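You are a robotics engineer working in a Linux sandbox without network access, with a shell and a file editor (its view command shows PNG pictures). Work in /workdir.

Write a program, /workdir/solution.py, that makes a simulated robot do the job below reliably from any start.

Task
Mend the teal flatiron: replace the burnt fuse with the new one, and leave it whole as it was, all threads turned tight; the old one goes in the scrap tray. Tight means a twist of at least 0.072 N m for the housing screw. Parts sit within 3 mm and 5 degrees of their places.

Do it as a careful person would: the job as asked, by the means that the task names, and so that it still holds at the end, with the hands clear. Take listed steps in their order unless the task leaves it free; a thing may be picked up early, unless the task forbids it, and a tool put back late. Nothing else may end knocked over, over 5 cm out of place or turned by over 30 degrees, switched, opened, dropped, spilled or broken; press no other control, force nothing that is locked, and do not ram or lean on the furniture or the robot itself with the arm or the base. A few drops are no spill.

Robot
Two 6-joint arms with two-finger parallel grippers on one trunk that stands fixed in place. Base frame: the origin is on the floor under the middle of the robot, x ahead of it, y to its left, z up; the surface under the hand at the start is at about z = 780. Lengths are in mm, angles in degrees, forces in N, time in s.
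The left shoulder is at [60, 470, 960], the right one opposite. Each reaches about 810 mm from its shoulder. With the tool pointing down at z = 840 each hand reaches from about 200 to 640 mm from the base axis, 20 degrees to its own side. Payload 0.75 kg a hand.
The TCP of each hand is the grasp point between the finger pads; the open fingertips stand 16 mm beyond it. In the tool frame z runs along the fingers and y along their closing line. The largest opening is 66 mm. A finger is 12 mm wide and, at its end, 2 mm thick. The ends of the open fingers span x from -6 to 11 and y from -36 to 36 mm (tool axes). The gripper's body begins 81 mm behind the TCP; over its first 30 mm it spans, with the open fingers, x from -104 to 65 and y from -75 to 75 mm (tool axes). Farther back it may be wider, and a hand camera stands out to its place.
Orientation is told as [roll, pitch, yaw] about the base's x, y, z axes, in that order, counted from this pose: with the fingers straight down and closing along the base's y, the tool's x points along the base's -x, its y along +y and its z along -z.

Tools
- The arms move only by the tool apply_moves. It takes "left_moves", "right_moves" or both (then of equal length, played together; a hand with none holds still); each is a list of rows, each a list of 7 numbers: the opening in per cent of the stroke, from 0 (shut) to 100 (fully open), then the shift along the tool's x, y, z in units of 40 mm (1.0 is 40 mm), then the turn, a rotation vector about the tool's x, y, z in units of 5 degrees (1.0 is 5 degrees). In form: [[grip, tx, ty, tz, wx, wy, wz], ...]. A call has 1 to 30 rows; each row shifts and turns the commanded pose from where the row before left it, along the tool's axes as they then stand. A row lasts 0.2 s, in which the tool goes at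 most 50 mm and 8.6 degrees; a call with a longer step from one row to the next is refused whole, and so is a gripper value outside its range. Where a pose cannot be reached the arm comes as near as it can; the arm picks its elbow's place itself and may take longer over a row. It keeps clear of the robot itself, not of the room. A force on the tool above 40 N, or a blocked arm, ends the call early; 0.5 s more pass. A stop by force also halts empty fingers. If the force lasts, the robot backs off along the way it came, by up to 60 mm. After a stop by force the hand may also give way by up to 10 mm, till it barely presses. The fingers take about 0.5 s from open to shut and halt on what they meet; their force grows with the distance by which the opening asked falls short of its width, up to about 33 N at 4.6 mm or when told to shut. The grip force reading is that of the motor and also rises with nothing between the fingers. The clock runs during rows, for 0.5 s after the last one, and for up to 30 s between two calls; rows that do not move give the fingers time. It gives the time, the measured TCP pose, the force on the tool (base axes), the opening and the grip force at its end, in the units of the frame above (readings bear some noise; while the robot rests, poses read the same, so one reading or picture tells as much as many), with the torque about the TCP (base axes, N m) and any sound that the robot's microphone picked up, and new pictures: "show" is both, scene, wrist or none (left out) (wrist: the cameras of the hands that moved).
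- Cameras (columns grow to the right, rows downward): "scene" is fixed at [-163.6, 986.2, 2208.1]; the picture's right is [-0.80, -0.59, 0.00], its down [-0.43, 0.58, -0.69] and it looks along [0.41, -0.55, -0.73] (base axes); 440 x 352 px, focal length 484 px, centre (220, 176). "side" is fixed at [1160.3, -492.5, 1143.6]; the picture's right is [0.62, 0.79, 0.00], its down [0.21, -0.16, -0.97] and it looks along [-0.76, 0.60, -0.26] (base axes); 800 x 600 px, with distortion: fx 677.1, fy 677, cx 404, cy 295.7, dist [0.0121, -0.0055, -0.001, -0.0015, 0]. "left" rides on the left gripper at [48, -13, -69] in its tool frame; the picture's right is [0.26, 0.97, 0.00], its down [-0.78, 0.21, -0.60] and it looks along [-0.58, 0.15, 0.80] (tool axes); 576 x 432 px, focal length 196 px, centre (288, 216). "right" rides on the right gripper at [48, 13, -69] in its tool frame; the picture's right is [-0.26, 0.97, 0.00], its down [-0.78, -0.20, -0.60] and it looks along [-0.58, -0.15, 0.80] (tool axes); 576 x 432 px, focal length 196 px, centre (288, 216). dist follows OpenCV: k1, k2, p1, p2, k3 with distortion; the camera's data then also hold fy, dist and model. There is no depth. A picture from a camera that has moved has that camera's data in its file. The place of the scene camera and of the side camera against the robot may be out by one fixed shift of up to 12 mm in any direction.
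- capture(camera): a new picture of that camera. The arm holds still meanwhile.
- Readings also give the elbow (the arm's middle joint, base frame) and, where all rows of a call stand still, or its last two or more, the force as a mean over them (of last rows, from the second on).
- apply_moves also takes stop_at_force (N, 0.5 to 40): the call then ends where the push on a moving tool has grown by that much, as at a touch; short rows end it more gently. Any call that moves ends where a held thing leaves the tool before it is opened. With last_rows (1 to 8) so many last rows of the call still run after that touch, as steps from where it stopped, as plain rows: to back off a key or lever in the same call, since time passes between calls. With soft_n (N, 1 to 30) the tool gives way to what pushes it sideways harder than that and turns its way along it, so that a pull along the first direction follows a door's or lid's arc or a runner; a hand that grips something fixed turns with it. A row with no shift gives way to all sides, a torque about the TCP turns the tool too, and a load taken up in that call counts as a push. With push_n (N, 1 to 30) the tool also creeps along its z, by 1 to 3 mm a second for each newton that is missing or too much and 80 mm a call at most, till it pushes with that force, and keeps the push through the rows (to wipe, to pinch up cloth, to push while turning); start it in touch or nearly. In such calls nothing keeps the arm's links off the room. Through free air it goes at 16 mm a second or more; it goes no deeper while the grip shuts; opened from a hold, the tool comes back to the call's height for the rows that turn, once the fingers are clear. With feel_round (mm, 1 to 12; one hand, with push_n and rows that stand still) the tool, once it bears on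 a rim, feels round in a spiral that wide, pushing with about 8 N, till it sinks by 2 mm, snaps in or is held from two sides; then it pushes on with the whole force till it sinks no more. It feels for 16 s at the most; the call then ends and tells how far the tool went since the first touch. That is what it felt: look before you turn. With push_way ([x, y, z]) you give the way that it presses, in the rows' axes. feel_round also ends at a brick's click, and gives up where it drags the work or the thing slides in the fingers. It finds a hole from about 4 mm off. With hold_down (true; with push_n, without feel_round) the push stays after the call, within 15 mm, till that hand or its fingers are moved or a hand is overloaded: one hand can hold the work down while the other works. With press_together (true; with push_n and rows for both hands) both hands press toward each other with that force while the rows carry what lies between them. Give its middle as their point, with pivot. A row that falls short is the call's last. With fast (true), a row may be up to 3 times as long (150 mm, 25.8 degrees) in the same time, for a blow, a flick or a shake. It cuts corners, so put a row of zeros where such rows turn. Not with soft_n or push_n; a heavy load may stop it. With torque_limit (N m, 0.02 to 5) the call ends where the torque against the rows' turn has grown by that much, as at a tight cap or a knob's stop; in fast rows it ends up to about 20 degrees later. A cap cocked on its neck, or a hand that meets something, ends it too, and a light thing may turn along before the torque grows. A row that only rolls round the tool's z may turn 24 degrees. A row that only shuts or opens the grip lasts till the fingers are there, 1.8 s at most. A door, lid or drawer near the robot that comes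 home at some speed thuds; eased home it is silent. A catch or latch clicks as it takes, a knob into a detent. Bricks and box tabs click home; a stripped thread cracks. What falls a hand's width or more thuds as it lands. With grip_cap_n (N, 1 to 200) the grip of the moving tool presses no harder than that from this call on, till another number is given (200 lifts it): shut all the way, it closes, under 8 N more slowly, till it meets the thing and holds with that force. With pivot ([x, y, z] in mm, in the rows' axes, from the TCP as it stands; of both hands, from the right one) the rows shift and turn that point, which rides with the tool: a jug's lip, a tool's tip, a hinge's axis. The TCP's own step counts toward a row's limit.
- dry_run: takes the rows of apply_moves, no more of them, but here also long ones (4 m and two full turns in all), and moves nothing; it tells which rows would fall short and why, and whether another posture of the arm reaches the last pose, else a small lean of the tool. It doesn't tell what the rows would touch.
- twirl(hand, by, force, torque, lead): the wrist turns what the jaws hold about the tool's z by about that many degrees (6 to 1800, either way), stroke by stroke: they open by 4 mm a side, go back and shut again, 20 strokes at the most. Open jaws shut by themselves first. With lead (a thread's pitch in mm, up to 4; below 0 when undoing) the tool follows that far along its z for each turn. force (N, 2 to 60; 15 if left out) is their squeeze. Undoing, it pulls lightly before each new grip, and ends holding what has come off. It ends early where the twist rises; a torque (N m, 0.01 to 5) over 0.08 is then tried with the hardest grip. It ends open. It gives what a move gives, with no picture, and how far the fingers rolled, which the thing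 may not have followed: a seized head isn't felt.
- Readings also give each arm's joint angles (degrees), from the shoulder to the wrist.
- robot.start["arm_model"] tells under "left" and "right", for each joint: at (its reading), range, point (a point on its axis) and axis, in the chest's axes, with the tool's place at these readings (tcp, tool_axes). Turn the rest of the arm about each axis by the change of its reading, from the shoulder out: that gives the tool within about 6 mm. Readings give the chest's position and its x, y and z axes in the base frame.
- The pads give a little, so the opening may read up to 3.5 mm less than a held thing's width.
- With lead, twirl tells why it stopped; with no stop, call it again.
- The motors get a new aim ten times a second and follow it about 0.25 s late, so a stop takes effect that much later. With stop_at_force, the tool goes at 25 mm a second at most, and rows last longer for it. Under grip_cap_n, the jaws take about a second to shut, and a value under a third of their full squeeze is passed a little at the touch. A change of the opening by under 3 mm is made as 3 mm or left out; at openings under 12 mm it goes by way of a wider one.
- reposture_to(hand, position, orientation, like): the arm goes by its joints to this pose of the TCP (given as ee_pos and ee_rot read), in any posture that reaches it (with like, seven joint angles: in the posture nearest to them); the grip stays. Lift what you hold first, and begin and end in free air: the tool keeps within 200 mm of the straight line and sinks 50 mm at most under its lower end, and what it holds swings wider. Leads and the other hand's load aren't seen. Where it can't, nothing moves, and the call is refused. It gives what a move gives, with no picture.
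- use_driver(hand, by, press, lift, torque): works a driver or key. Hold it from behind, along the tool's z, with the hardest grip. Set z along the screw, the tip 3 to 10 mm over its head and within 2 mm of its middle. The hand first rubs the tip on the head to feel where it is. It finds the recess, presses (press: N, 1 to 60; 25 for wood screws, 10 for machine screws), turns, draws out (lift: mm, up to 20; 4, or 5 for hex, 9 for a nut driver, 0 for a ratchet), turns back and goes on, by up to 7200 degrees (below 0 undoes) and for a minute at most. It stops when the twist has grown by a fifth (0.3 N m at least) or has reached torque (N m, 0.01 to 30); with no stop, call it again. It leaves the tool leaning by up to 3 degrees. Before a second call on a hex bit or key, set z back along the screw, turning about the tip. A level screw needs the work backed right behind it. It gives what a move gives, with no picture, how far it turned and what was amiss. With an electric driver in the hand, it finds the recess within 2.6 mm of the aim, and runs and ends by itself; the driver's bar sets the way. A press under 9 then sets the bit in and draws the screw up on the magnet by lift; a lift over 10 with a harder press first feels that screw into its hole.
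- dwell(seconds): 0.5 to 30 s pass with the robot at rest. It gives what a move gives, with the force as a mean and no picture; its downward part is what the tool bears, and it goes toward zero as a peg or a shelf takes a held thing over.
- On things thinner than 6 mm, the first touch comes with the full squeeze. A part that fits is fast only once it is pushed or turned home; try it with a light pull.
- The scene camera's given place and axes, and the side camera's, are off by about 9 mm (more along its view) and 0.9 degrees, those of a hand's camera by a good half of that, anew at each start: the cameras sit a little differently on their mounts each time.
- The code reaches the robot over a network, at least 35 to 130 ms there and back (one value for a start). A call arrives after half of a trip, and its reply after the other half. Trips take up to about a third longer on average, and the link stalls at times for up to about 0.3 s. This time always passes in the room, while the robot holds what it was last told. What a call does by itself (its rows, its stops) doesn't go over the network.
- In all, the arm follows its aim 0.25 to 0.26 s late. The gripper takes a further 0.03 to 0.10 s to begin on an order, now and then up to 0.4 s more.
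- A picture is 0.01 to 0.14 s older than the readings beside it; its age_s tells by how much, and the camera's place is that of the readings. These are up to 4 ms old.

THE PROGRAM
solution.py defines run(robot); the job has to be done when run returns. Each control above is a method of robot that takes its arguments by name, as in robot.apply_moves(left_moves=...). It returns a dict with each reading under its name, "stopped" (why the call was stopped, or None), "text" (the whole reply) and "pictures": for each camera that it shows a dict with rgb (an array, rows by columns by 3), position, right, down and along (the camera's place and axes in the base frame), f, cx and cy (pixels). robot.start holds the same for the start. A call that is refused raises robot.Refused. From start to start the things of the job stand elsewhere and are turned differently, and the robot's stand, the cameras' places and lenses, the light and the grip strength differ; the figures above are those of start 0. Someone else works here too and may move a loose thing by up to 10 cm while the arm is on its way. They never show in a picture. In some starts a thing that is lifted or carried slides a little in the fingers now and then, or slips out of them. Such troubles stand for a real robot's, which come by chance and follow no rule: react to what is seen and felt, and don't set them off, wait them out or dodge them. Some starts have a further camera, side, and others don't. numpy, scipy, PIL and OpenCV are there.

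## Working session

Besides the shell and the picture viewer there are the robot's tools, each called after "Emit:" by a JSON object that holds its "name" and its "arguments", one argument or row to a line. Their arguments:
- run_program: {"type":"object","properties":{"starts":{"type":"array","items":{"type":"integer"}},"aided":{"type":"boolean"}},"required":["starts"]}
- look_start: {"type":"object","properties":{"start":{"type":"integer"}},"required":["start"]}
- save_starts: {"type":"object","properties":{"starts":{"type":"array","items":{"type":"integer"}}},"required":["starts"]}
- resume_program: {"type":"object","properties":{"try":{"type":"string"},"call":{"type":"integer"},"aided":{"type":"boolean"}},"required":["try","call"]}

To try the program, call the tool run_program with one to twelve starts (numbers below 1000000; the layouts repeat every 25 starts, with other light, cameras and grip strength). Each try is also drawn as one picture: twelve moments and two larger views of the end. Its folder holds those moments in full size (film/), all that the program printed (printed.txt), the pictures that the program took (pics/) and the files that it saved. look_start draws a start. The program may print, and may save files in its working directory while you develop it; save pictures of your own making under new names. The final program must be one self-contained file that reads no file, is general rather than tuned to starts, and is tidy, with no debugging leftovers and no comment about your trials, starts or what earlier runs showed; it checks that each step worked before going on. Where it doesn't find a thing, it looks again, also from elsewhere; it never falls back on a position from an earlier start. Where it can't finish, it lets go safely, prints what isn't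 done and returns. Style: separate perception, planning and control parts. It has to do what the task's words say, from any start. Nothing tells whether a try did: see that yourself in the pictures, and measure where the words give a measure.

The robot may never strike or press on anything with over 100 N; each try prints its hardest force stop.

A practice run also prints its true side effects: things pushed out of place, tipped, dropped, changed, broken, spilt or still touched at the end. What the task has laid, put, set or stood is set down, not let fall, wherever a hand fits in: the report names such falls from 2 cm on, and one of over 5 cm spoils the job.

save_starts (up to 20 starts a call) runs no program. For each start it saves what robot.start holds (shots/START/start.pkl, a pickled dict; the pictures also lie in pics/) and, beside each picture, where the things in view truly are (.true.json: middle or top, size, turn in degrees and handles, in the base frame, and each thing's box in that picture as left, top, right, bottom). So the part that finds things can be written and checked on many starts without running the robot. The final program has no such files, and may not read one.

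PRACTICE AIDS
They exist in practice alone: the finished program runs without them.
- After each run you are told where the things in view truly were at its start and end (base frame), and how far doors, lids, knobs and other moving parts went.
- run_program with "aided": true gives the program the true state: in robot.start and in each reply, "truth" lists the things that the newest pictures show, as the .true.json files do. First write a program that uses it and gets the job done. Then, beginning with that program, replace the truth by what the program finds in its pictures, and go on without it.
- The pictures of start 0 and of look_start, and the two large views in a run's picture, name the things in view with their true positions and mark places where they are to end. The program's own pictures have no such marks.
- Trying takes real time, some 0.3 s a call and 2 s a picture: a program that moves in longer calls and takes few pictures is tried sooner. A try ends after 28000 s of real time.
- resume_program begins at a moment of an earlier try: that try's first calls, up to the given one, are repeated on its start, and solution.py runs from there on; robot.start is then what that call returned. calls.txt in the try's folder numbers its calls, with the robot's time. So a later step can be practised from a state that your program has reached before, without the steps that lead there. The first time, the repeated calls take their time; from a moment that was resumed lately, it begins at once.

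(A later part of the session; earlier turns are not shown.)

```bash
cd /workdir; sed -n 328,375p src/f_job.py; cat src/e_arm.py
```

```text
        return view

    def release(self):
        """Opens the fingers, draws the hand up and leaves the part where the hand had it."""
        part, grip, arm = self.held, self.grip, self.grip.arm
        self.check(arm)
        self.held = None
        arm.resync()
        arm.grip(grip.hold.opening, 3)
        self.back_off(arm)

    def set_down(self, pose):
        """Stands the held part at a pose on the board or in the tray."""
        part, arm = self.held, self.grip.arm
        self.travel(arm, within_reach(arm, raised(pose, 48) @ self.grip.pose))
        self.weigh_up()
        tool = self.tool_for(pose)
        self.check(arm, arm.line(raised(tool, 16), 8))
        height, _ = arm.sink(tool, beyond=2.0, step=5, bearing=4)
        if height > 7:
            self.back_off(arm)
            raise Mishap("the spot for the %s is taken" % part.name)
        grip = self.grip
        self.release()
        part.pose = pose
        self.locate(part, arm, tool, grip.hold.opening)

    def tool_for(self, pose):
        """The tool's pose that brings the held part to a pose, or to its place if the arm cannot turn it so."""
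        tool = pose @ self.grip.pose
        if reachable(self.grip.arm, raised(tool, 15), 604):
            return tool
        touch = np.array(self.grip.hold.touch)
        return pose @ frame(touch) @ frame(rotation=self.grip.rotation) @ frame(-apply(inverse(self.grip.pose), touch))

    def let_go(self):
        """Stands what the hand still holds on the nearest free spot."""
        if self.held:
            part, grip = self.held, self.grip
            self.back_off(grip.arm, 20)
            spots = self.planner.spots(part, self.bench.others(part))
            for pose in sorted(spots, key=lambda spot: np.linalg.norm(offset(part.pose, spot))):
                if self.planner.can_hold(grip, part, pose, self.planner.LIFT, self.planner.obstacles(part)):
                    return self.set_down(pose)
            raise Stuck("no room to set the %s down" % part.name)

    def take_off(self, part, next_parts):
        if part in self.bench.loose:


class Mishap(Exception):
    """A step did not work out. It may at another try, after a new look."""


class Caught(Mishap):
    """A part does not come out of the iron."""


class Stuck(Exception):
    """The job cannot go on."""


class Arm:
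    """One arm, moved in true poses, with the joints' friction made up for."""

    LEADS = np.array([[0.12, -0.2, 0.1, 0.1, 0.25, 0.15], [-0.14, -0.4, -0.7, -0.15, -0.4, -0.2]])
    JUMP = np.array([0.04, 0.1, 0.15, 0.12, 0.12, 0.15])
    MOST_PULL = np.array([1.2, 3.0, 2.5, 1.5, 2.2, 2.2])
    SHOULDER_LOAD = -2.1
    STRAIGHTEST = 4.0
    STROKE = 66.0

    def __init__(self, robot, side):
        self.robot, self.side = robot, side
        start = robot.start
        self.chain = Chain(start["arm_model"][side], np.array(start["chest position"]).round())
        self.sounds = ""
        self.take(start)
        self.picture = start["pictures"][side]
        axes = np.array([self.picture["right"], self.picture["down"], self.picture["along"]]).T
        camera = frame(self.picture["position"], Rotation.from_matrix(axes).as_matrix())
        self.calibration = Calibration(self.chain, inverse(self.read_pose) @ camera)
        self.doubt = 25.0
        self.gains = np.ones(3)
        self.command = self.q.copy()
        self.opening = min(self.gap, self.STROKE)

    def take(self, reply):
        """Keeps the readings of a reply."""
        self.reply = reply
        self.read_pose = pose_of_reading(reply[self.side + "_ee_pos"], reply[self.side + "_ee_rot"])
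        q = self.chain.joints_of(reply[self.side + "_joint angles"])
        pose, jacobian = self.chain.forward(q, True)
        weights = np.array([0.4, 0.4, 0.4, 1, 1, 1])
        system = np.vstack([jacobian * weights[:, None], np.eye(6)])
        self.q = q + np.linalg.lstsq(system, np.r_[offset(pose, self.read_pose) * weights, np.zeros(6)], rcond=None)[0]
        self.force = np.array(reply.get(self.side + "_mean force", reply[self.side + "_force"]))
        self.gap = reply[self.side + "_finger_gap"]
        self.sounds += "".join(line for line in reply["text"].splitlines() if "heard" in line)

    @property
    def pose(self):
        return self.calibration.tool(self.q)

    @property
    def popped(self):
        """Whether the last catch that was heard let go."""
        return "pop" in self.sounds.rpartition("snap")[2]

    def view(self):
        self.picture = self.robot.capture(camera=self.side)["pictures"][self.side]
        view = View(self.picture, self.calibration, self.q.copy(), self.gap)
        view.develop(self.gains)
        return view

    def lead(self, q, direction):
        """How far each command has to run ahead of its joint to move it in the given direction."""
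        lead = np.where(direction > 0, self.LEADS[0], self.LEADS[1])
        if direction[1] < 0:
            lead[1] += self.SHOULDER_LOAD * np.hypot(*(self.chain.forward(q)[:2, 3] - self.chain.shoulder[:2])) / 500
        return lead

    @property
    def idle(self):
        """The command at which friction holds every joint still."""
        return self.q + (self.lead(self.q, -np.ones(6)) + self.LEADS[0]) / 2

    def resync(self):
        """Makes the robot's commanded pose the one kept here, with no joint pulling."""
        command = self.idle
        pose = self.chain.forward(command)
        angles = Rotation.from_matrix(pose[:3, :3] @ TOOL_DOWN).as_euler("xyz", degrees=True)
        with contextlib.suppress(self.robot.Refused):
            self.take(self.robot.reposture_to(hand=self.side, position=pose[:3, 3].tolist(),
                                              orientation=angles.tolist(), like=self.reply[self.side + "_joint angles"]))
            self.command = command

    def send(self, rows, **options):
        """Sends rows of opening (mm), shift (mm) and turn (degrees). Returns why the robot stopped early, or None."""
        rows = (np.array(rows, float) / np.r_[self.STROKE / 100, 40, 40, 40, 5, 5, 5]).round(7).tolist()
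        for first in range(0, len(rows), 30):
            self.take(self.robot.apply_moves(**{self.side + "_moves": rows[first:first + 30]}, **options))
            if self.reply["stopped"]:
                self.command = self.q.copy()
                return self.reply["stopped"]
        return None

    def play(self, commands, rest=1, **options):
        """Sends joint commands, one a row, and some rows at rest."""
        poses = [self.chain.forward(self.command)]
        for command in commands:
            self.command = np.clip(command, self.chain.low + 1, self.chain.high - 1)
            self.command[2] = max(command[2], self.chain.crank + self.STRAIGHTEST)
            last, pose = poses[-1], self.chain.forward(self.command)
            gap = offset(last, pose)
            pieces = int(max(np.linalg.norm(gap[:3]) / 48, np.linalg.norm(gap[3:]) / 8.4)) + 1
            poses += [blend(last, pose, (i + 1) / pieces) for i in range(pieces)]
        steps = [inverse(a) @ b for a, b in zip(poses, poses[1:])] + [np.eye(4)] * rest
        return self.send([np.r_[self.opening, step[:3, 3], turn_of(step)] for step in steps], **options)

    def follow(self, path):
        """Moves through joint angles, one set a row."""
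        commands, lead, turned_at = [], self.command - self.q, self.q.copy()
        for q in path:
            moving = np.abs(q - turned_at) > 0.06
            lead = np.where(moving, self.lead(q, q - turned_at), lead)
            turned_at = np.where(moving, q, turned_at)
            commands.append(q + lead)
        return self.play(commands)

    def line(self, target, step=20.0):
        """Moves straight to a pose, by so many mm a row."""
        start = self.pose
        gap = offset(start, target)
        count = int(max(np.linalg.norm(gap[:3]) / step, np.linalg.norm(gap[3:]) / 7.0)) + 1
        return self.follow([self.calibration.joints(blend(start, target, (i + 1) / count)) for i in range(count)])

    def motions(self, focus):
        """How a point that rides with the tool moves, and how the tool turns, for one degree of each joint."""
        pose, jacobian = self.chain.forward(self.q, True)
        jacobian[:3] += np.radians(np.cross(jacobian[3:].T, pose[:3, :3] @ focus)).T
        return jacobian

    def error(self, target, focus):
        return offset(self.pose @ frame(focus), target @ frame(focus))

    def nudge(self, target, tolerance=(0.5, 0.5, 1.0, 0.9, 0.9, 0.6), focus=(0, 0, 0)):
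        """One correction toward a pose, by those joints that help more than their stick-slip harms."""
        scale = 1 / np.array(tolerance)
        error, jacobian = self.error(target, focus) * scale, self.motions(focus) * scale[:, None]
        best = None
        for used in itertools.product((True, False), repeat=6):
            used = np.array(used)
            change = np.zeros(6)
            change[used] = np.linalg.lstsq(jacobian[:, used], error, rcond=None)[0]
            cost = np.sum((jacobian @ change - error) ** 2) + np.sum((jacobian[:, used] * self.JUMP[used]) ** 2) * 0.5
            if used.any() and (best is None or cost < best[0]):
                best = cost, change, used
        _, change, used = best
        wanted = self.q + change + self.lead(self.q, change) - np.sign(change) * self.JUMP
        further = self.command + change * 0.8
        command = np.where(change > 0, np.maximum(wanted, further), np.minimum(wanted, further))
        command = np.where(used, command, self.command)
        return self.play([np.clip(command, self.idle - self.MOST_PULL, self.idle + self.MOST_PULL)])

    def settle(self, target, across=0.5, along=1.5, twist=0.6, focus=(0, 0, 0), tries=6):
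        """Corrects the pose until the readings show it near enough: sideways, in height and in heading."""
        tolerance = across, across, along, 0.9, 0.9, twist
        for _ in range(tries):
            if (np.abs(self.error(target, focus)) < tolerance).all() or self.force[2] > 12:
                break
            self.nudge(target, tolerance, focus)

    def thread(self, target, focus, twist):
        """Takes a point that rides with the tool down through its place at a pose, by the shoulder alone."""
        motion = self.motions(focus)[:3, 1]
        self.settle(shifted(target, 3 * motion / motion[2]), 0.3, 1.0, twist, focus, 12)
        change = np.zeros(6)
        change[1] = (self.error(target, focus)[2] - 2) / motion[2]
        return self.play([np.where(change != 0, self.q + change + self.lead(self.q, change), self.idle)])

    def roll(self, angle, **options):
        return self.play([self.command + (0, 0, 0, 0, 0, angle)], **options)

    def sink(self, target, beyond=0.0, step=3.0, bearing=5.0, free=None, focus=(0, 0, 0)):
        """Goes down to a pose, or beyond it, in short steps and well centred, until the hand bears on something.

        Returns the height over the pose at which it ends, and whether it bears.
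        """
        forces, height = [], np.inf
        for _ in range(60):
            before, height = height, self.pose[2, 3] - target[2, 3]
            if free is not None and height < 3 and self.force[2] > free + bearing:
                return height, True
            if height + beyond < (0.7 if before - height > 0.15 else 1.6):
                break
            stopped = self.nudge(raised(target, max(height - step, -beyond)), focus=focus)
            forces.append(self.force[2])
            if stopped or forces[-1] > (min(np.median(forces[:3]), 2.0) if free is None else free + 2) + bearing:
                return self.pose[2, 3] - target[2, 3], True
        return self.pose[2, 3] - target[2, 3], False

    def grip(self, opening, rest=2):
        self.opening = opening
        return self.play([], rest)

    def press(self, force):
        """Pushes straight down for a moment. The command is not known after that, until a resync."""
        self.send([np.r_[self.opening, np.zeros(6)]] * 8, push_n=force, push_way=(-self.pose[2, :3]).tolist())
        self.command = self.q.copy()

    def strokes(self, count, angle, opening, shut):
        """Opens, rolls back, shuts and rolls on by an angle, so many times; ends shut."""
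        def rows(grip, roll):
            pieces = max(2, int(np.ceil(abs(roll) / 23)))
            return [[grip, 0, 0, 0, 0, 0, share] for share in [0] + [roll / pieces] * pieces + [0]]
        self.opening = shut
        return self.send((rows(opening, -angle) + rows(shut, angle)) * count)
```

```bash
cd /workdir; cat src/d_plan.py
```

```text
PAD_X, TIP_Z = 3.4, 16.7
TIP_CORNERS = box((-1.5, 8.4), (0,), (TIP_Z,))
FARTHEST = 596.0

# Where the pads go on a part: the point between them, how far past the TCP that lies, the headings that the
# tool's x may take, the width read when it is held, the opening to come with and how low the fingertips may go.
Hold = namedtuple("Hold", "touch depth headings width opening floor", defaults=[0.0])
# A narrow on a part's way in: how high over its seat the part meets it, and with which point.
Gate = namedtuple("Gate", "height point")
Grip = namedtuple("Grip", "arm pose hold lean rotation helper", defaults=[None])
Move = namedtuple("Move", "grip pose")
Stance = namedtuple("Stance", "arm end lean toward swing")


class Part(Thing):
    """A part of the iron, and how it is handled.

    way_out: the shifts by which it leaves its seat. snap: the push that takes it home. turns: the turns at
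    which it fits. anchors: spots at which the other hand may hold the iron down while the part is pulled out.
    """

    def __init__(self, name, shapes, holds, way_out, gates, snap=0, turns=(0,), anchors=()):
        super().__init__(shapes, np.eye(4), name)
        self.holds, self.way_out = holds, np.array(way_out, float)
        self.gates, self.snap, self.turns, self.anchors = gates, snap, turns, anchors

    def seats(self, iron_pose):
        return [moved(iron_pose, self.middle, np.array([0, 0, 0, 0, 0, angle])) for angle in self.turns]


def iron_parts():
    fuse_holds = [Hold((FUSE_X, 0, 20.5), 13, (0, 180), 35.0, 48, 17.2),
                  Hold((FUSE_X, 0, 20.5), 13, (90, -90), 11.5, 27, 17.2)]
    fuse_gates = [Gate(3, (FUSE_X, 0, FLOOR))]
    handle = [(x, 0, HANDLE_TOP) for x in (-65, -45, -25, -5)]
    heel_x, between_screws = np.mean(HEEL_FACES), np.mean(list(SCREWS.values()))
    parts = [
        Part("heel rest", [HEEL], [Hold((heel_x, 0, 96), 2, (90, -90), 13.5, 27)],
             [(0, 0, 25), (-12, 0, 40), (-20, 0, 66)], [Gate(20, (heel_x, 0, 19))], snap=21, anchors=handle),
        Part("housing", [HOUSING], [Hold((-17, 0, 123), 0, (0, 180), 29.5, 46)], [(0, 0, 54)],
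             [Gate(41, (NEEDLE_X, 0, 16)), Gate(7.7, (between_screws, 0, 50))]),
        Part("tank", [TANK], [Hold((-18, side * 32, 51.5), 10.5, (0, 180), 32.5, 45) for side in (1, -1)],
             [(0, 0, 40)], [Gate(15, (-18, 0, SKIRT_TOP))]),
        Part("skirt", [SKIRT], [Hold((-18, 0, 38.5), 10.5, (0, 180), 27.3, 42)], [(0, 0, 62)],
             [Gate(32, (between_screws, 0, 26))]),
        Part("burnt fuse", [BURNT_FUSE], fuse_holds, [(0, 0, 30)], fuse_gates, turns=(0, 180)),
        Part("new fuse", [NEW_FUSE], fuse_holds, [(0, 0, 30)], fuse_gates, snap=17, turns=(0, 180)),
        Part("needle", [NEEDLE], [Hold((NEEDLE_X, 0, 74), 10, (0, 30, -30), 21.5, 36)], [(0, 0, 25)], [], snap=16,
             anchors=handle)]
    return {part.name: part for part in parts}


def aimed(point, distance, lean, toward, roll=0.0):
    """The tool pointing at a point from a distance; it leans toward a heading, which its x takes too."""
    rotation = turn([0, 0, toward + 180]) @ TOOL_DOWN @ turn([0, -lean, 0]) @ turn([0, 0, roll])
    return frame(point, rotation) @ frame((0, 0, -distance))


def touching(tool, point):
    """The tool, turned as it is, with the lowest corner of its shut fingertips on a point."""
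    tips = apply(tool, TIP_CORNERS)
    return shifted(tool, point - tips[tips[:, 2].argmin()])


def hand_of(tool, gap):
    return fingers_of(tool, gap) + [Thing([PALM], tool)]


def clearance(movers, obstacles, enough=40.0):
    """The least distance between two sets of things, below zero where they overlap."""
    least = enough
    for mover, obstacle in itertools.product(movers, obstacles):
        for one, other in ((mover, obstacle), (obstacle, mover)):
            points = apply(inverse(other.pose) @ one.pose, np.vstack([shape.skin for shape in one.shapes]))
            for shape in other.shapes:
                close = points[((points > shape.low - enough) & (points < shape.high + enough)).all(1)]
                for solid in shape.solids if len(close) else ():
                    least = min(least, (close @ solid.planes[:, :3].T + solid.planes[:, 3]).max(1).min())
    return least


def reachable(arm, pose, farthest=FARTHEST):
    if not 230 < arm.calibration.stretch(pose) <= farthest:
        return False
    q = arm.calibration.joints(pose)
    return bool((q > arm.chain.low + 7).all() and (q < arm.chain.high - 7).all() and q[4] > 12)


def within_reach(arm, pose):
    """A pose drawn toward the shoulder as far as the arm needs."""
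    inward = unit((arm.chain.shoulder - pose[:3, 3]) * (1, 1, 0))
    for _ in range(100):
        if arm.calibration.stretch(pose) <= FARTHEST:
            break
        pose = shifted(pose, 4 * inward)
    return pose


def bearing(arm, point):
    """The heading from a point to the arm's shoulder."""
    way = arm.chain.shoulder - point
    return np.degrees(np.arctan2(way[1], way[0]))


def rest_pose(arm):
    return aimed(arm.chain.shoulder * (1, 1.05, 1) + (250, 0, 120), 0, 0, 180)


def stance_pose(stance, iron_pose, roll=0.0, rise=0.0, ahead=0.7):
    """The tool with its fingertips on the deck, round a screw's head that stands out by some rise.

    The head lies only a little ahead of the axis of the roll, or the strokes would drag the iron. The tool
    leans so that the corner of the fingertips at that axis is the low one.
    """
    tool = aimed((0, 0, 0), 0, stance.lean, stance.toward, 180)
    lowest = apply(tool, TIP_CORNERS)[:, 2].min()
    head = apply(tool, (ahead, 0, (lowest + 1.9 + rise - ahead * tool[2, 0]) / tool[2, 2]))
    shift = SCREWS[stance.end] - head[0], -head[1], DECK - lowest
    return iron_pose @ shifted(tool, shift) @ frame(rotation=turn([0, 0, roll]))


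class Planner:
    """Chooses arms, grips, places and ways from what is known of the bench."""

    LEANS = (0, 8, 14, 20, 26, 32, -10, -20, 38, 45)
    STANCES = (16, 18, 20, 23, 26, 29, 32, 35, 38, 41, 44)
    LIFT = np.array([[0.0, 0.0, 50.0]])

    def __init__(self, bench, arms):
        self.bench, self.arms = bench, arms

    def obstacles(self, *left_out):
        return self.bench.others(*left_out) + [Thing([BACKDROP], self.bench.board.pose)]

    def overhead(self, *left_out):
        """What a travelling hand keeps clear of."""
        return self.obstacles(*left_out) + [Thing([ODDS_AND_ENDS], self.bench.board.pose)]

    def nearest_first(self, point):
        return sorted(self.arms, key=lambda arm: np.linalg.norm(point - arm.chain.shoulder))

    # Ways and viewpoints

    def route(self, arm, goal, held=None, grip_pose=None):
        """Joint angles along a clear way to a pose, or None."""
        obstacles, start = self.overhead(held), arm.pose
        obstacles += [Thing([OTHER_HAND], other.pose) for other in self.arms if other is not arm]

        def room(q):
            tool = arm.calibration.tool(q)
            load = [held.at(tool @ inverse(grip_pose))] if held else []
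            free = clearance(hand_of(tool, max(arm.gap, arm.opening)) + load, obstacles, 22 + arm.doubt)
            return free - arm.doubt, tool[:3, 3]

        def straight(a, b):
            count = int(np.linalg.norm(offset(a, b)) / 22) + 1
            return [arm.calibration.joints(blend(a, b, (k + 1) / count)) for k in range(count)]

        def swung(a, b):
            first, last = arm.calibration.joints(a), arm.calibration.joints(b)
            count = int(max(np.abs(last - first).max() / 7, np.abs(last - first)[:3].max() / 3)) + 1
            return list(np.linspace(first, last, count + 1)[1:])

        ends = [room(arm.q), room(arm.calibration.joints(goal))]
        levels = [0, *(max(start[2, 3], goal[2, 3]) + np.array([0, 25, 50, 80, 120, 170]))]
        demands = (0.15, 20, 1.5), (0, 20, 1.5), (0, 5, 1.5), (0, 3, 4)
        for (widening, most, slack), back, inward, level in itertools.product(demands, (0, 40), (0, 60, 130), levels):
            clear = start @ frame((0, 0, -back))
            over = [within_reach(arm, raised(pose, max(level - pose[2, 3], 0))) for pose in (clear, goal)]
            middle = arm.calibration.tool(np.mean([arm.calibration.joints(pose) for pose in over], axis=0))
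            middle = shifted(middle, inward * unit((arm.chain.shoulder - middle[:3, 3]) * (1, 1, 0)))
            path = straight(start, clear) if back else []
            path += straight(clear, over[0]) + swung(over[0], middle) + swung(middle, over[1]) + straight(over[1], goal)
            if all(free >= min([most] + [end - slack + widening * np.linalg.norm(place - at) for end, at in ends])
                   for free, place in map(room, path)):
                return path
        return None

    def overview(self, arm, point, distances=(240, 180, 300), turned=0):
        """A pose from which the arm's camera sees the surroundings of a point, or None."""
        for lean, distance in itertools.product((0, 15, 30, 45), distances):
            pose = aimed(point, distance, lean, bearing(arm, point) + turned)
            if reachable(arm, pose, 585) and clearance(hand_of(pose, 66), self.overhead()) > 30:
                return pose
        return None

    def shown(self, arm, thing, pose, opening):
        """The outline of a thing as the arm's camera would see it from a pose."""
        view = View(arm.picture, arm.calibration, arm.calibration.joints(pose), opening)
        return Outline(view, thing, self.bench.others(thing) + [self.bench.board] + view.fingers)

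    def close_ups(self, thing, at_work):
        """Arms and poses for a close look at a thing, those that show most of it first."""
        options = []
        for arm, turned in itertools.product(self.arms, (0, 70, -70)):
            pose = self.overview(arm, thing.place, (70 + thing.size / 2, 170, 240), turned)
            if pose is not None:
                worth = self.shown(arm, thing, pose, arm.STROKE).worth.sum()
                options.append((worth * (1.5 if arm in at_work else 1), arm, pose))
        return [option[1:] for option in sorted(options, key=lambda option: -option[0])]

    def lookouts(self, wanted, radius, at_work):
        """Overviews, each the one that shows most of the board's cells that are still wanted, with its aim."""
        board, options = self.bench.board, []
        places = apply(board.pose, self.bench.map.cells[::4, ::4].reshape(-1, 3))
        for x, y, turned, arm in itertools.product(range(-330, 331, 110), (-150, -50, 50), (0, 70, -70), self.arms):
            point = apply(board.pose, (x, y, 0))
            pose = self.overview(arm, point, turned=turned)
            if pose is not None:
                view = View(arm.picture, arm.calibration, arm.calibration.joints(pose), arm.STROKE)
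                rays = unit(places - view.eye)
                shown = view.inside(view.project(places), 25) & (np.abs(places - point) < radius - 15).all(1)
                shown &= cast(view.eye, rays, self.bench.others() + view.fingers)[3] < 0
                options.append((arm, pose, point, shown * rays[:, 2] ** 2))
        weights = wanted(places)
        while options:
            gains = [shown @ weights * (1.5 if arm in at_work else 1) for arm, _, _, shown in options]
            arm, pose, point, shown = options.pop(int(np.argmax(gains)))
            weights = weights * (1 - 0.95 * np.sqrt(shown))
            yield arm, pose, point

    def vantage(self, arm, thing, tool, opening):
        """Of some poses over a working pose, the one whose picture will tell a thing's place best."""
        best = None
        for rise in (45, 80, 120, 170):
            pose = within_reach(arm, raised(tool, rise))
            if reachable(arm, pose) and clearance(hand_of(pose, opening), self.obstacles()) > 4:
                outline = self.shown(arm, thing, pose, opening)
                doubt = outline.doubt(thing, Bench.LYING)
                cost = doubt[0] + doubt[1] + np.radians(doubt[5]) * thing.size / 3 + 0.002 * rise
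                cost += len(outline.points) < thing.fewest_edges
                if best is None or cost < best[0]:
                    best = cost, pose

    def calibration_poses(self, arm, count):
        """Views of the iron that between them tell the most of the arm's errors, in a short round."""
        calibration, options = arm.calibration, []
        steps = np.diag(calibration.SPREAD) * 0.01
        for x, distance, lean, aside, roll in itertools.product((-70, 50), (150, 240), (0, 20, 38), (-50, 0, 50),
                                                                (-85, 0, 85)):
            point = apply(self.bench.iron.pose, (x, 0, 55))
            pose = aimed(point, distance, lean, bearing(arm, point) + aside, roll)
            if reachable(arm, pose, 585) and clearance(hand_of(pose, 66), self.overhead(), 45) >= 45:
                q = calibration.joints(pose)
                change = [offset(calibration.camera(q), calibration.camera(q, calibration.values + s)) for s in steps]
                options.append((pose, q, np.transpose(change) / 0.01 / np.array([[1.0]] * 3 + [[0.3]] * 3)))
        covariance, chosen = np.eye(len(steps)), []
        while options and len(chosen) < count:
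            gains = [np.linalg.slogdet(np.eye(6) + change @ covariance @ change.T)[1] for _, _, change in options]
            chosen.append(options.pop(int(np.argmax(gains))))
            covariance = np.linalg.inv(np.linalg.inv(covariance) + chosen[-1][2].T @ chosen[-1][2])
        poses, q = [], arm.q
        while chosen:
            pose, q, _ = chosen.pop(int(np.argmin([np.abs(option[1] - q).max() for option in chosen])))
            poses.append(pose)
        return poses

    # Grips

    def can_hold(self, grip, part, pose, way, obstacles):
        """Whether the arm can hold a part by a grip where it lies, and along the shifts of a way."""
        tool = pose @ grip.pose
        if not all(reachable(grip.arm, shifted(tool, shift)) for shift in list(way[::-1]) + [np.zeros(3)]):
            return False
        *fingers, palm = hand_of(tool, grip.hold.opening)
        return (clearance(fingers, obstacles, 5) > -1 and clearance([palm], obstacles + [part.at(pose)], 10) > 5
                and self.over_board(tool))

    def over_board(self, tool):
        """Whether the hand's body stays above whatever may lie on the board."""
        return apply(tool, PALM.corners)[:, 2].min() > self.bench.board.pose[2, 3] + 30

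    def way_out(self, part):
        return part.way_out @ self.bench.iron.pose[:3, :3].T

    def grips(self, part, pose, way, obstacles):
        """The grips that serve for a part at a pose, the most upright first."""
        arms = self.nearest_first(apply(pose, part.middle))
        for hold, lean, arm in itertools.product(part.holds, self.LEANS, arms):
            for toward in hold.headings:
                tool = aimed(hold.touch, hold.depth, lean, toward) @ frame((-PAD_X, 0, 0))
                tool = raised(tool, max(hold.floor - apply(tool, TIP_CORNERS)[:, 2].min(), 0))
                grip = Grip(arm, tool, hold, lean, tool[:3, :3])
                if self.can_hold(grip, part, pose, way, obstacles):
                    yield grip

    def without(self, part):
        """The obstacles to handling a part: all but itself and what sits on it in the iron."""
        iron, shapes = self.bench.iron, self.bench.iron.shapes
        below = shapes[:shapes.index(part.shapes[0])] if part.shapes[0] in shapes else shapes
        return [Thing(below, iron.pose)] + self.obstacles(iron, part)

    def first_grips(self, part):
        """The grips by which a part can be taken from where it is now."""
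        seated = part not in self.bench.loose
        pose, way = (self.bench.iron.pose, self.way_out(part)) if seated else (part.pose, self.LIFT)
        return sorted(self.grips(part, pose, way, self.without(part)), key=self.awkwardness)

    def awkwardness(self, grip):
        return self.LEANS.index(grip.lean) + 2.5 * (grip.hold.width < 12)

    def steadying_poses(self, part, arm):
        """Poses in which an arm can hold the iron down next to a part, the best first."""
        options, obstacles = [], self.without(part)
        for spot, lean, aside, roll in itertools.product(part.anchors, (25, 38, 50, 62), (0, 35, -35), (0, 90, -90, 180)):
            point = apply(self.bench.iron.pose, spot)
            tool = touching(aimed(point, 0, lean, bearing(arm, point) + aside, roll), point)
            if (reachable(arm, tool, 588) and reachable(arm, raised(tool, 45)) and self.over_board(tool)
                    and clearance(hand_of(raised(tool, 8), 0), obstacles, 10) > 7
                    and clearance([Thing([PALM], tool)], obstacles, 20) > 15):
                options.append((lean + 0.2 * abs(aside) + 0.05 * abs(roll) + 0.5 * abs(spot[0] - part.middle[0]), tool))
        return [tool for _, tool in sorted(options, key=lambda option: option[0])]

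    def steadied_first(self, part, grips):
        """Those grips first that leave room for the other hand to hold the iron down, each with its pose for that."""
        poses, rest = {}, []
        for grip in grips:
            helper = next(arm for arm in self.arms if arm is not grip.arm)
            if helper not in poses:
                poses[helper] = [] if part in self.bench.loose else self.steadying_poses(part, helper)
            busy = [Thing([PALM], shifted(self.bench.iron.pose @ grip.pose, shift))
                    for shift in [(0, 0, 0), (0, 0, 80), self.way_out(part)[-1]]]
            busy += fingers_of(self.bench.iron.pose @ grip.pose, grip.hold.opening)
            tool = next((tool for tool in poses[helper]
                         if all(clearance([Thing([OTHER_HAND], tool)], [thing], 12) > 10 for thing in busy)), None)
            if tool is None:
                rest.append(grip)
            else:
                yield grip._replace(helper=(helper, inverse(self.bench.iron.pose) @ tool))
        yield from rest

    def stance(self, end):
        """How to stand over a screw: as upright as reach and the handle allow, with the widest swing."""
        iron = self.bench.iron
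        outward = 0 if end == "nose" else 180
        obstacles = self.obstacles(iron) + [Thing([HANDLE, NEEDLE], iron.pose)]
        options = itertools.product(self.STANCES, (22.5, 18, 14),
                                    (0, 12, -12, 22, -22, 32, -32, 40, -40, 50, -50))
        for lean, swing, aside in sorted(options, key=lambda o: o[0] - 0.9 * o[1] + 0.05 * abs(o[2])):
            for arm in self.nearest_first(apply(iron.pose, (SCREWS[end], 0, 0))):
                stance = Stance(arm, end, lean, outward + aside, min(swing, 30 - 0.4 * lean))
                poses = [stance_pose(stance, iron.pose, side * stance.swing) for side in (1, -1, 0)]
                if all(reachable(arm, raised(pose, 15), 590) and clearance(hand_of(pose, 14), obstacles, 10) > 4.3
                       for pose in poses):
                    return stance
        return None

    # Places

    def spots(self, part, taken, margin=11):
        """Poses at which a part can stand on the bare board, the snuggest first."""
        chart = self.bench.map
        free = chart.bare.copy()
        for thing in taken:
            free &= ~chart.covered(thing, 3)
        centre = np.array(free.shape) // 2
        origin = apply(self.bench.board.pose, chart.cells[tuple(centre)])
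        found, overhang = [], max(0.2 * (part.size - 225), -15)
        for yaw in heading(self.bench.board.pose) + np.arange(0, 360, 30):
            thing = part.at(self.bench.laid(part, origin, yaw))

            def count(cells, width, beyond):
                stamp = chart.covered(thing, width).astype(np.float32)
                padded = np.pad(cells.astype(np.float32), np.c_[centre, free.shape - centre - 1], constant_values=beyond)
                return cv2.matchTemplate(padded, stamp, cv2.TM_CCORR)

            fits = (count(~free, margin, 0) < 0.5) & (count(free & False, -overhang, 1) < 0.5)
            room = count(free, 50, 0)
            found += [(room[i, j], yaw, apply(self.bench.board.pose, chart.cells[i, j]))
                      for i, j in 2 * np.argwhere(fits[::2, ::2])]
        return [self.bench.laid(part, place, yaw) for _, yaw, place in sorted(found, key=lambda spot: spot[0])]

    def parking(self, parts, later=()):
        """A grip and a spot for the first of some parts, such that the others find room too; or None."""
        jobs = [(part, list(itertools.islice(self.steadied_first(part, self.first_grips(part)), 8))) for part in parts]
        hands = [thing for part in list(parts) + list(later) for grip in self.first_grips(part)[:1]
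                 for thing in hand_of((part if part in self.bench.loose else self.bench.iron).pose @ grip.pose, 50)]
        order = sorted(range(len(jobs)), key=lambda k: -jobs[k][0].size)

        def arrange(moves, parked, used, margin, budget):
            if len(moves) == len(jobs):
                return moves
            part, grips = jobs[order[len(moves)]]
            spots = self.spots(part, self.bench.others(part) + parked, margin)
            obstacles = self.obstacles(part) + parked
            for grip in grips:
                tried = []
                for pose in spots:
                    if (len(tried) < 4 and all(np.linalg.norm(offset(pose, other)) > 45 for other in tried)
                            and self.can_hold(grip, part, pose, self.LIFT, obstacles)
                            and clearance(used, [part.at(pose)], 20) > 12):
                        if next(budget, None) is None:
                            return None
                        tried.append(pose)
                        plan = arrange(moves + [Move(grip, pose)], parked + [part.at(pose)],
                                       used + hand_of(pose @ grip.pose, 50), margin, budget)
                        if plan:
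                            return plan
            return None

        for margin, tries in ((16, 40), (11, 80), (7, 120)):
            plan = arrange([], [], hands, margin, iter(range(tries)))
            if plan:
                return plan[order.index(0)]
        return self.parking(parts[:-1], later) if len(parts) > 1 else None

    def carry(self, part, goals, way):
        """The move that takes a part to one of some goals, or else to where another grip can take it on."""
        obstacles, grips = self.without(part), self.first_grips(part)
        for grip, goal in itertools.product(grips, goals):
            if self.can_hold(grip, part, goal, way, obstacles):
                return Move(grip, goal), True
        onward = sorted((grip for goal in goals[::max(len(goals) // 4, 1)]
                         for grip in self.grips(part, goal, way, obstacles)),
                        key=self.awkwardness)
        obstacles = self.obstacles(part)
        for margin, most in ((22, 2), (22, 6), (12, 6), (10, 40)):
            for pose in self.spots(part, self.bench.others(part), margin)[::-1]:
                if any(self.can_hold(grip, part, pose, self.LIFT, obstacles) for grip in onward[:most]):
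                    for grip in grips[:most]:
                        if self.can_hold(grip, part, pose, self.LIFT, obstacles):
                            return Move(grip, pose), False
        return None, False
```

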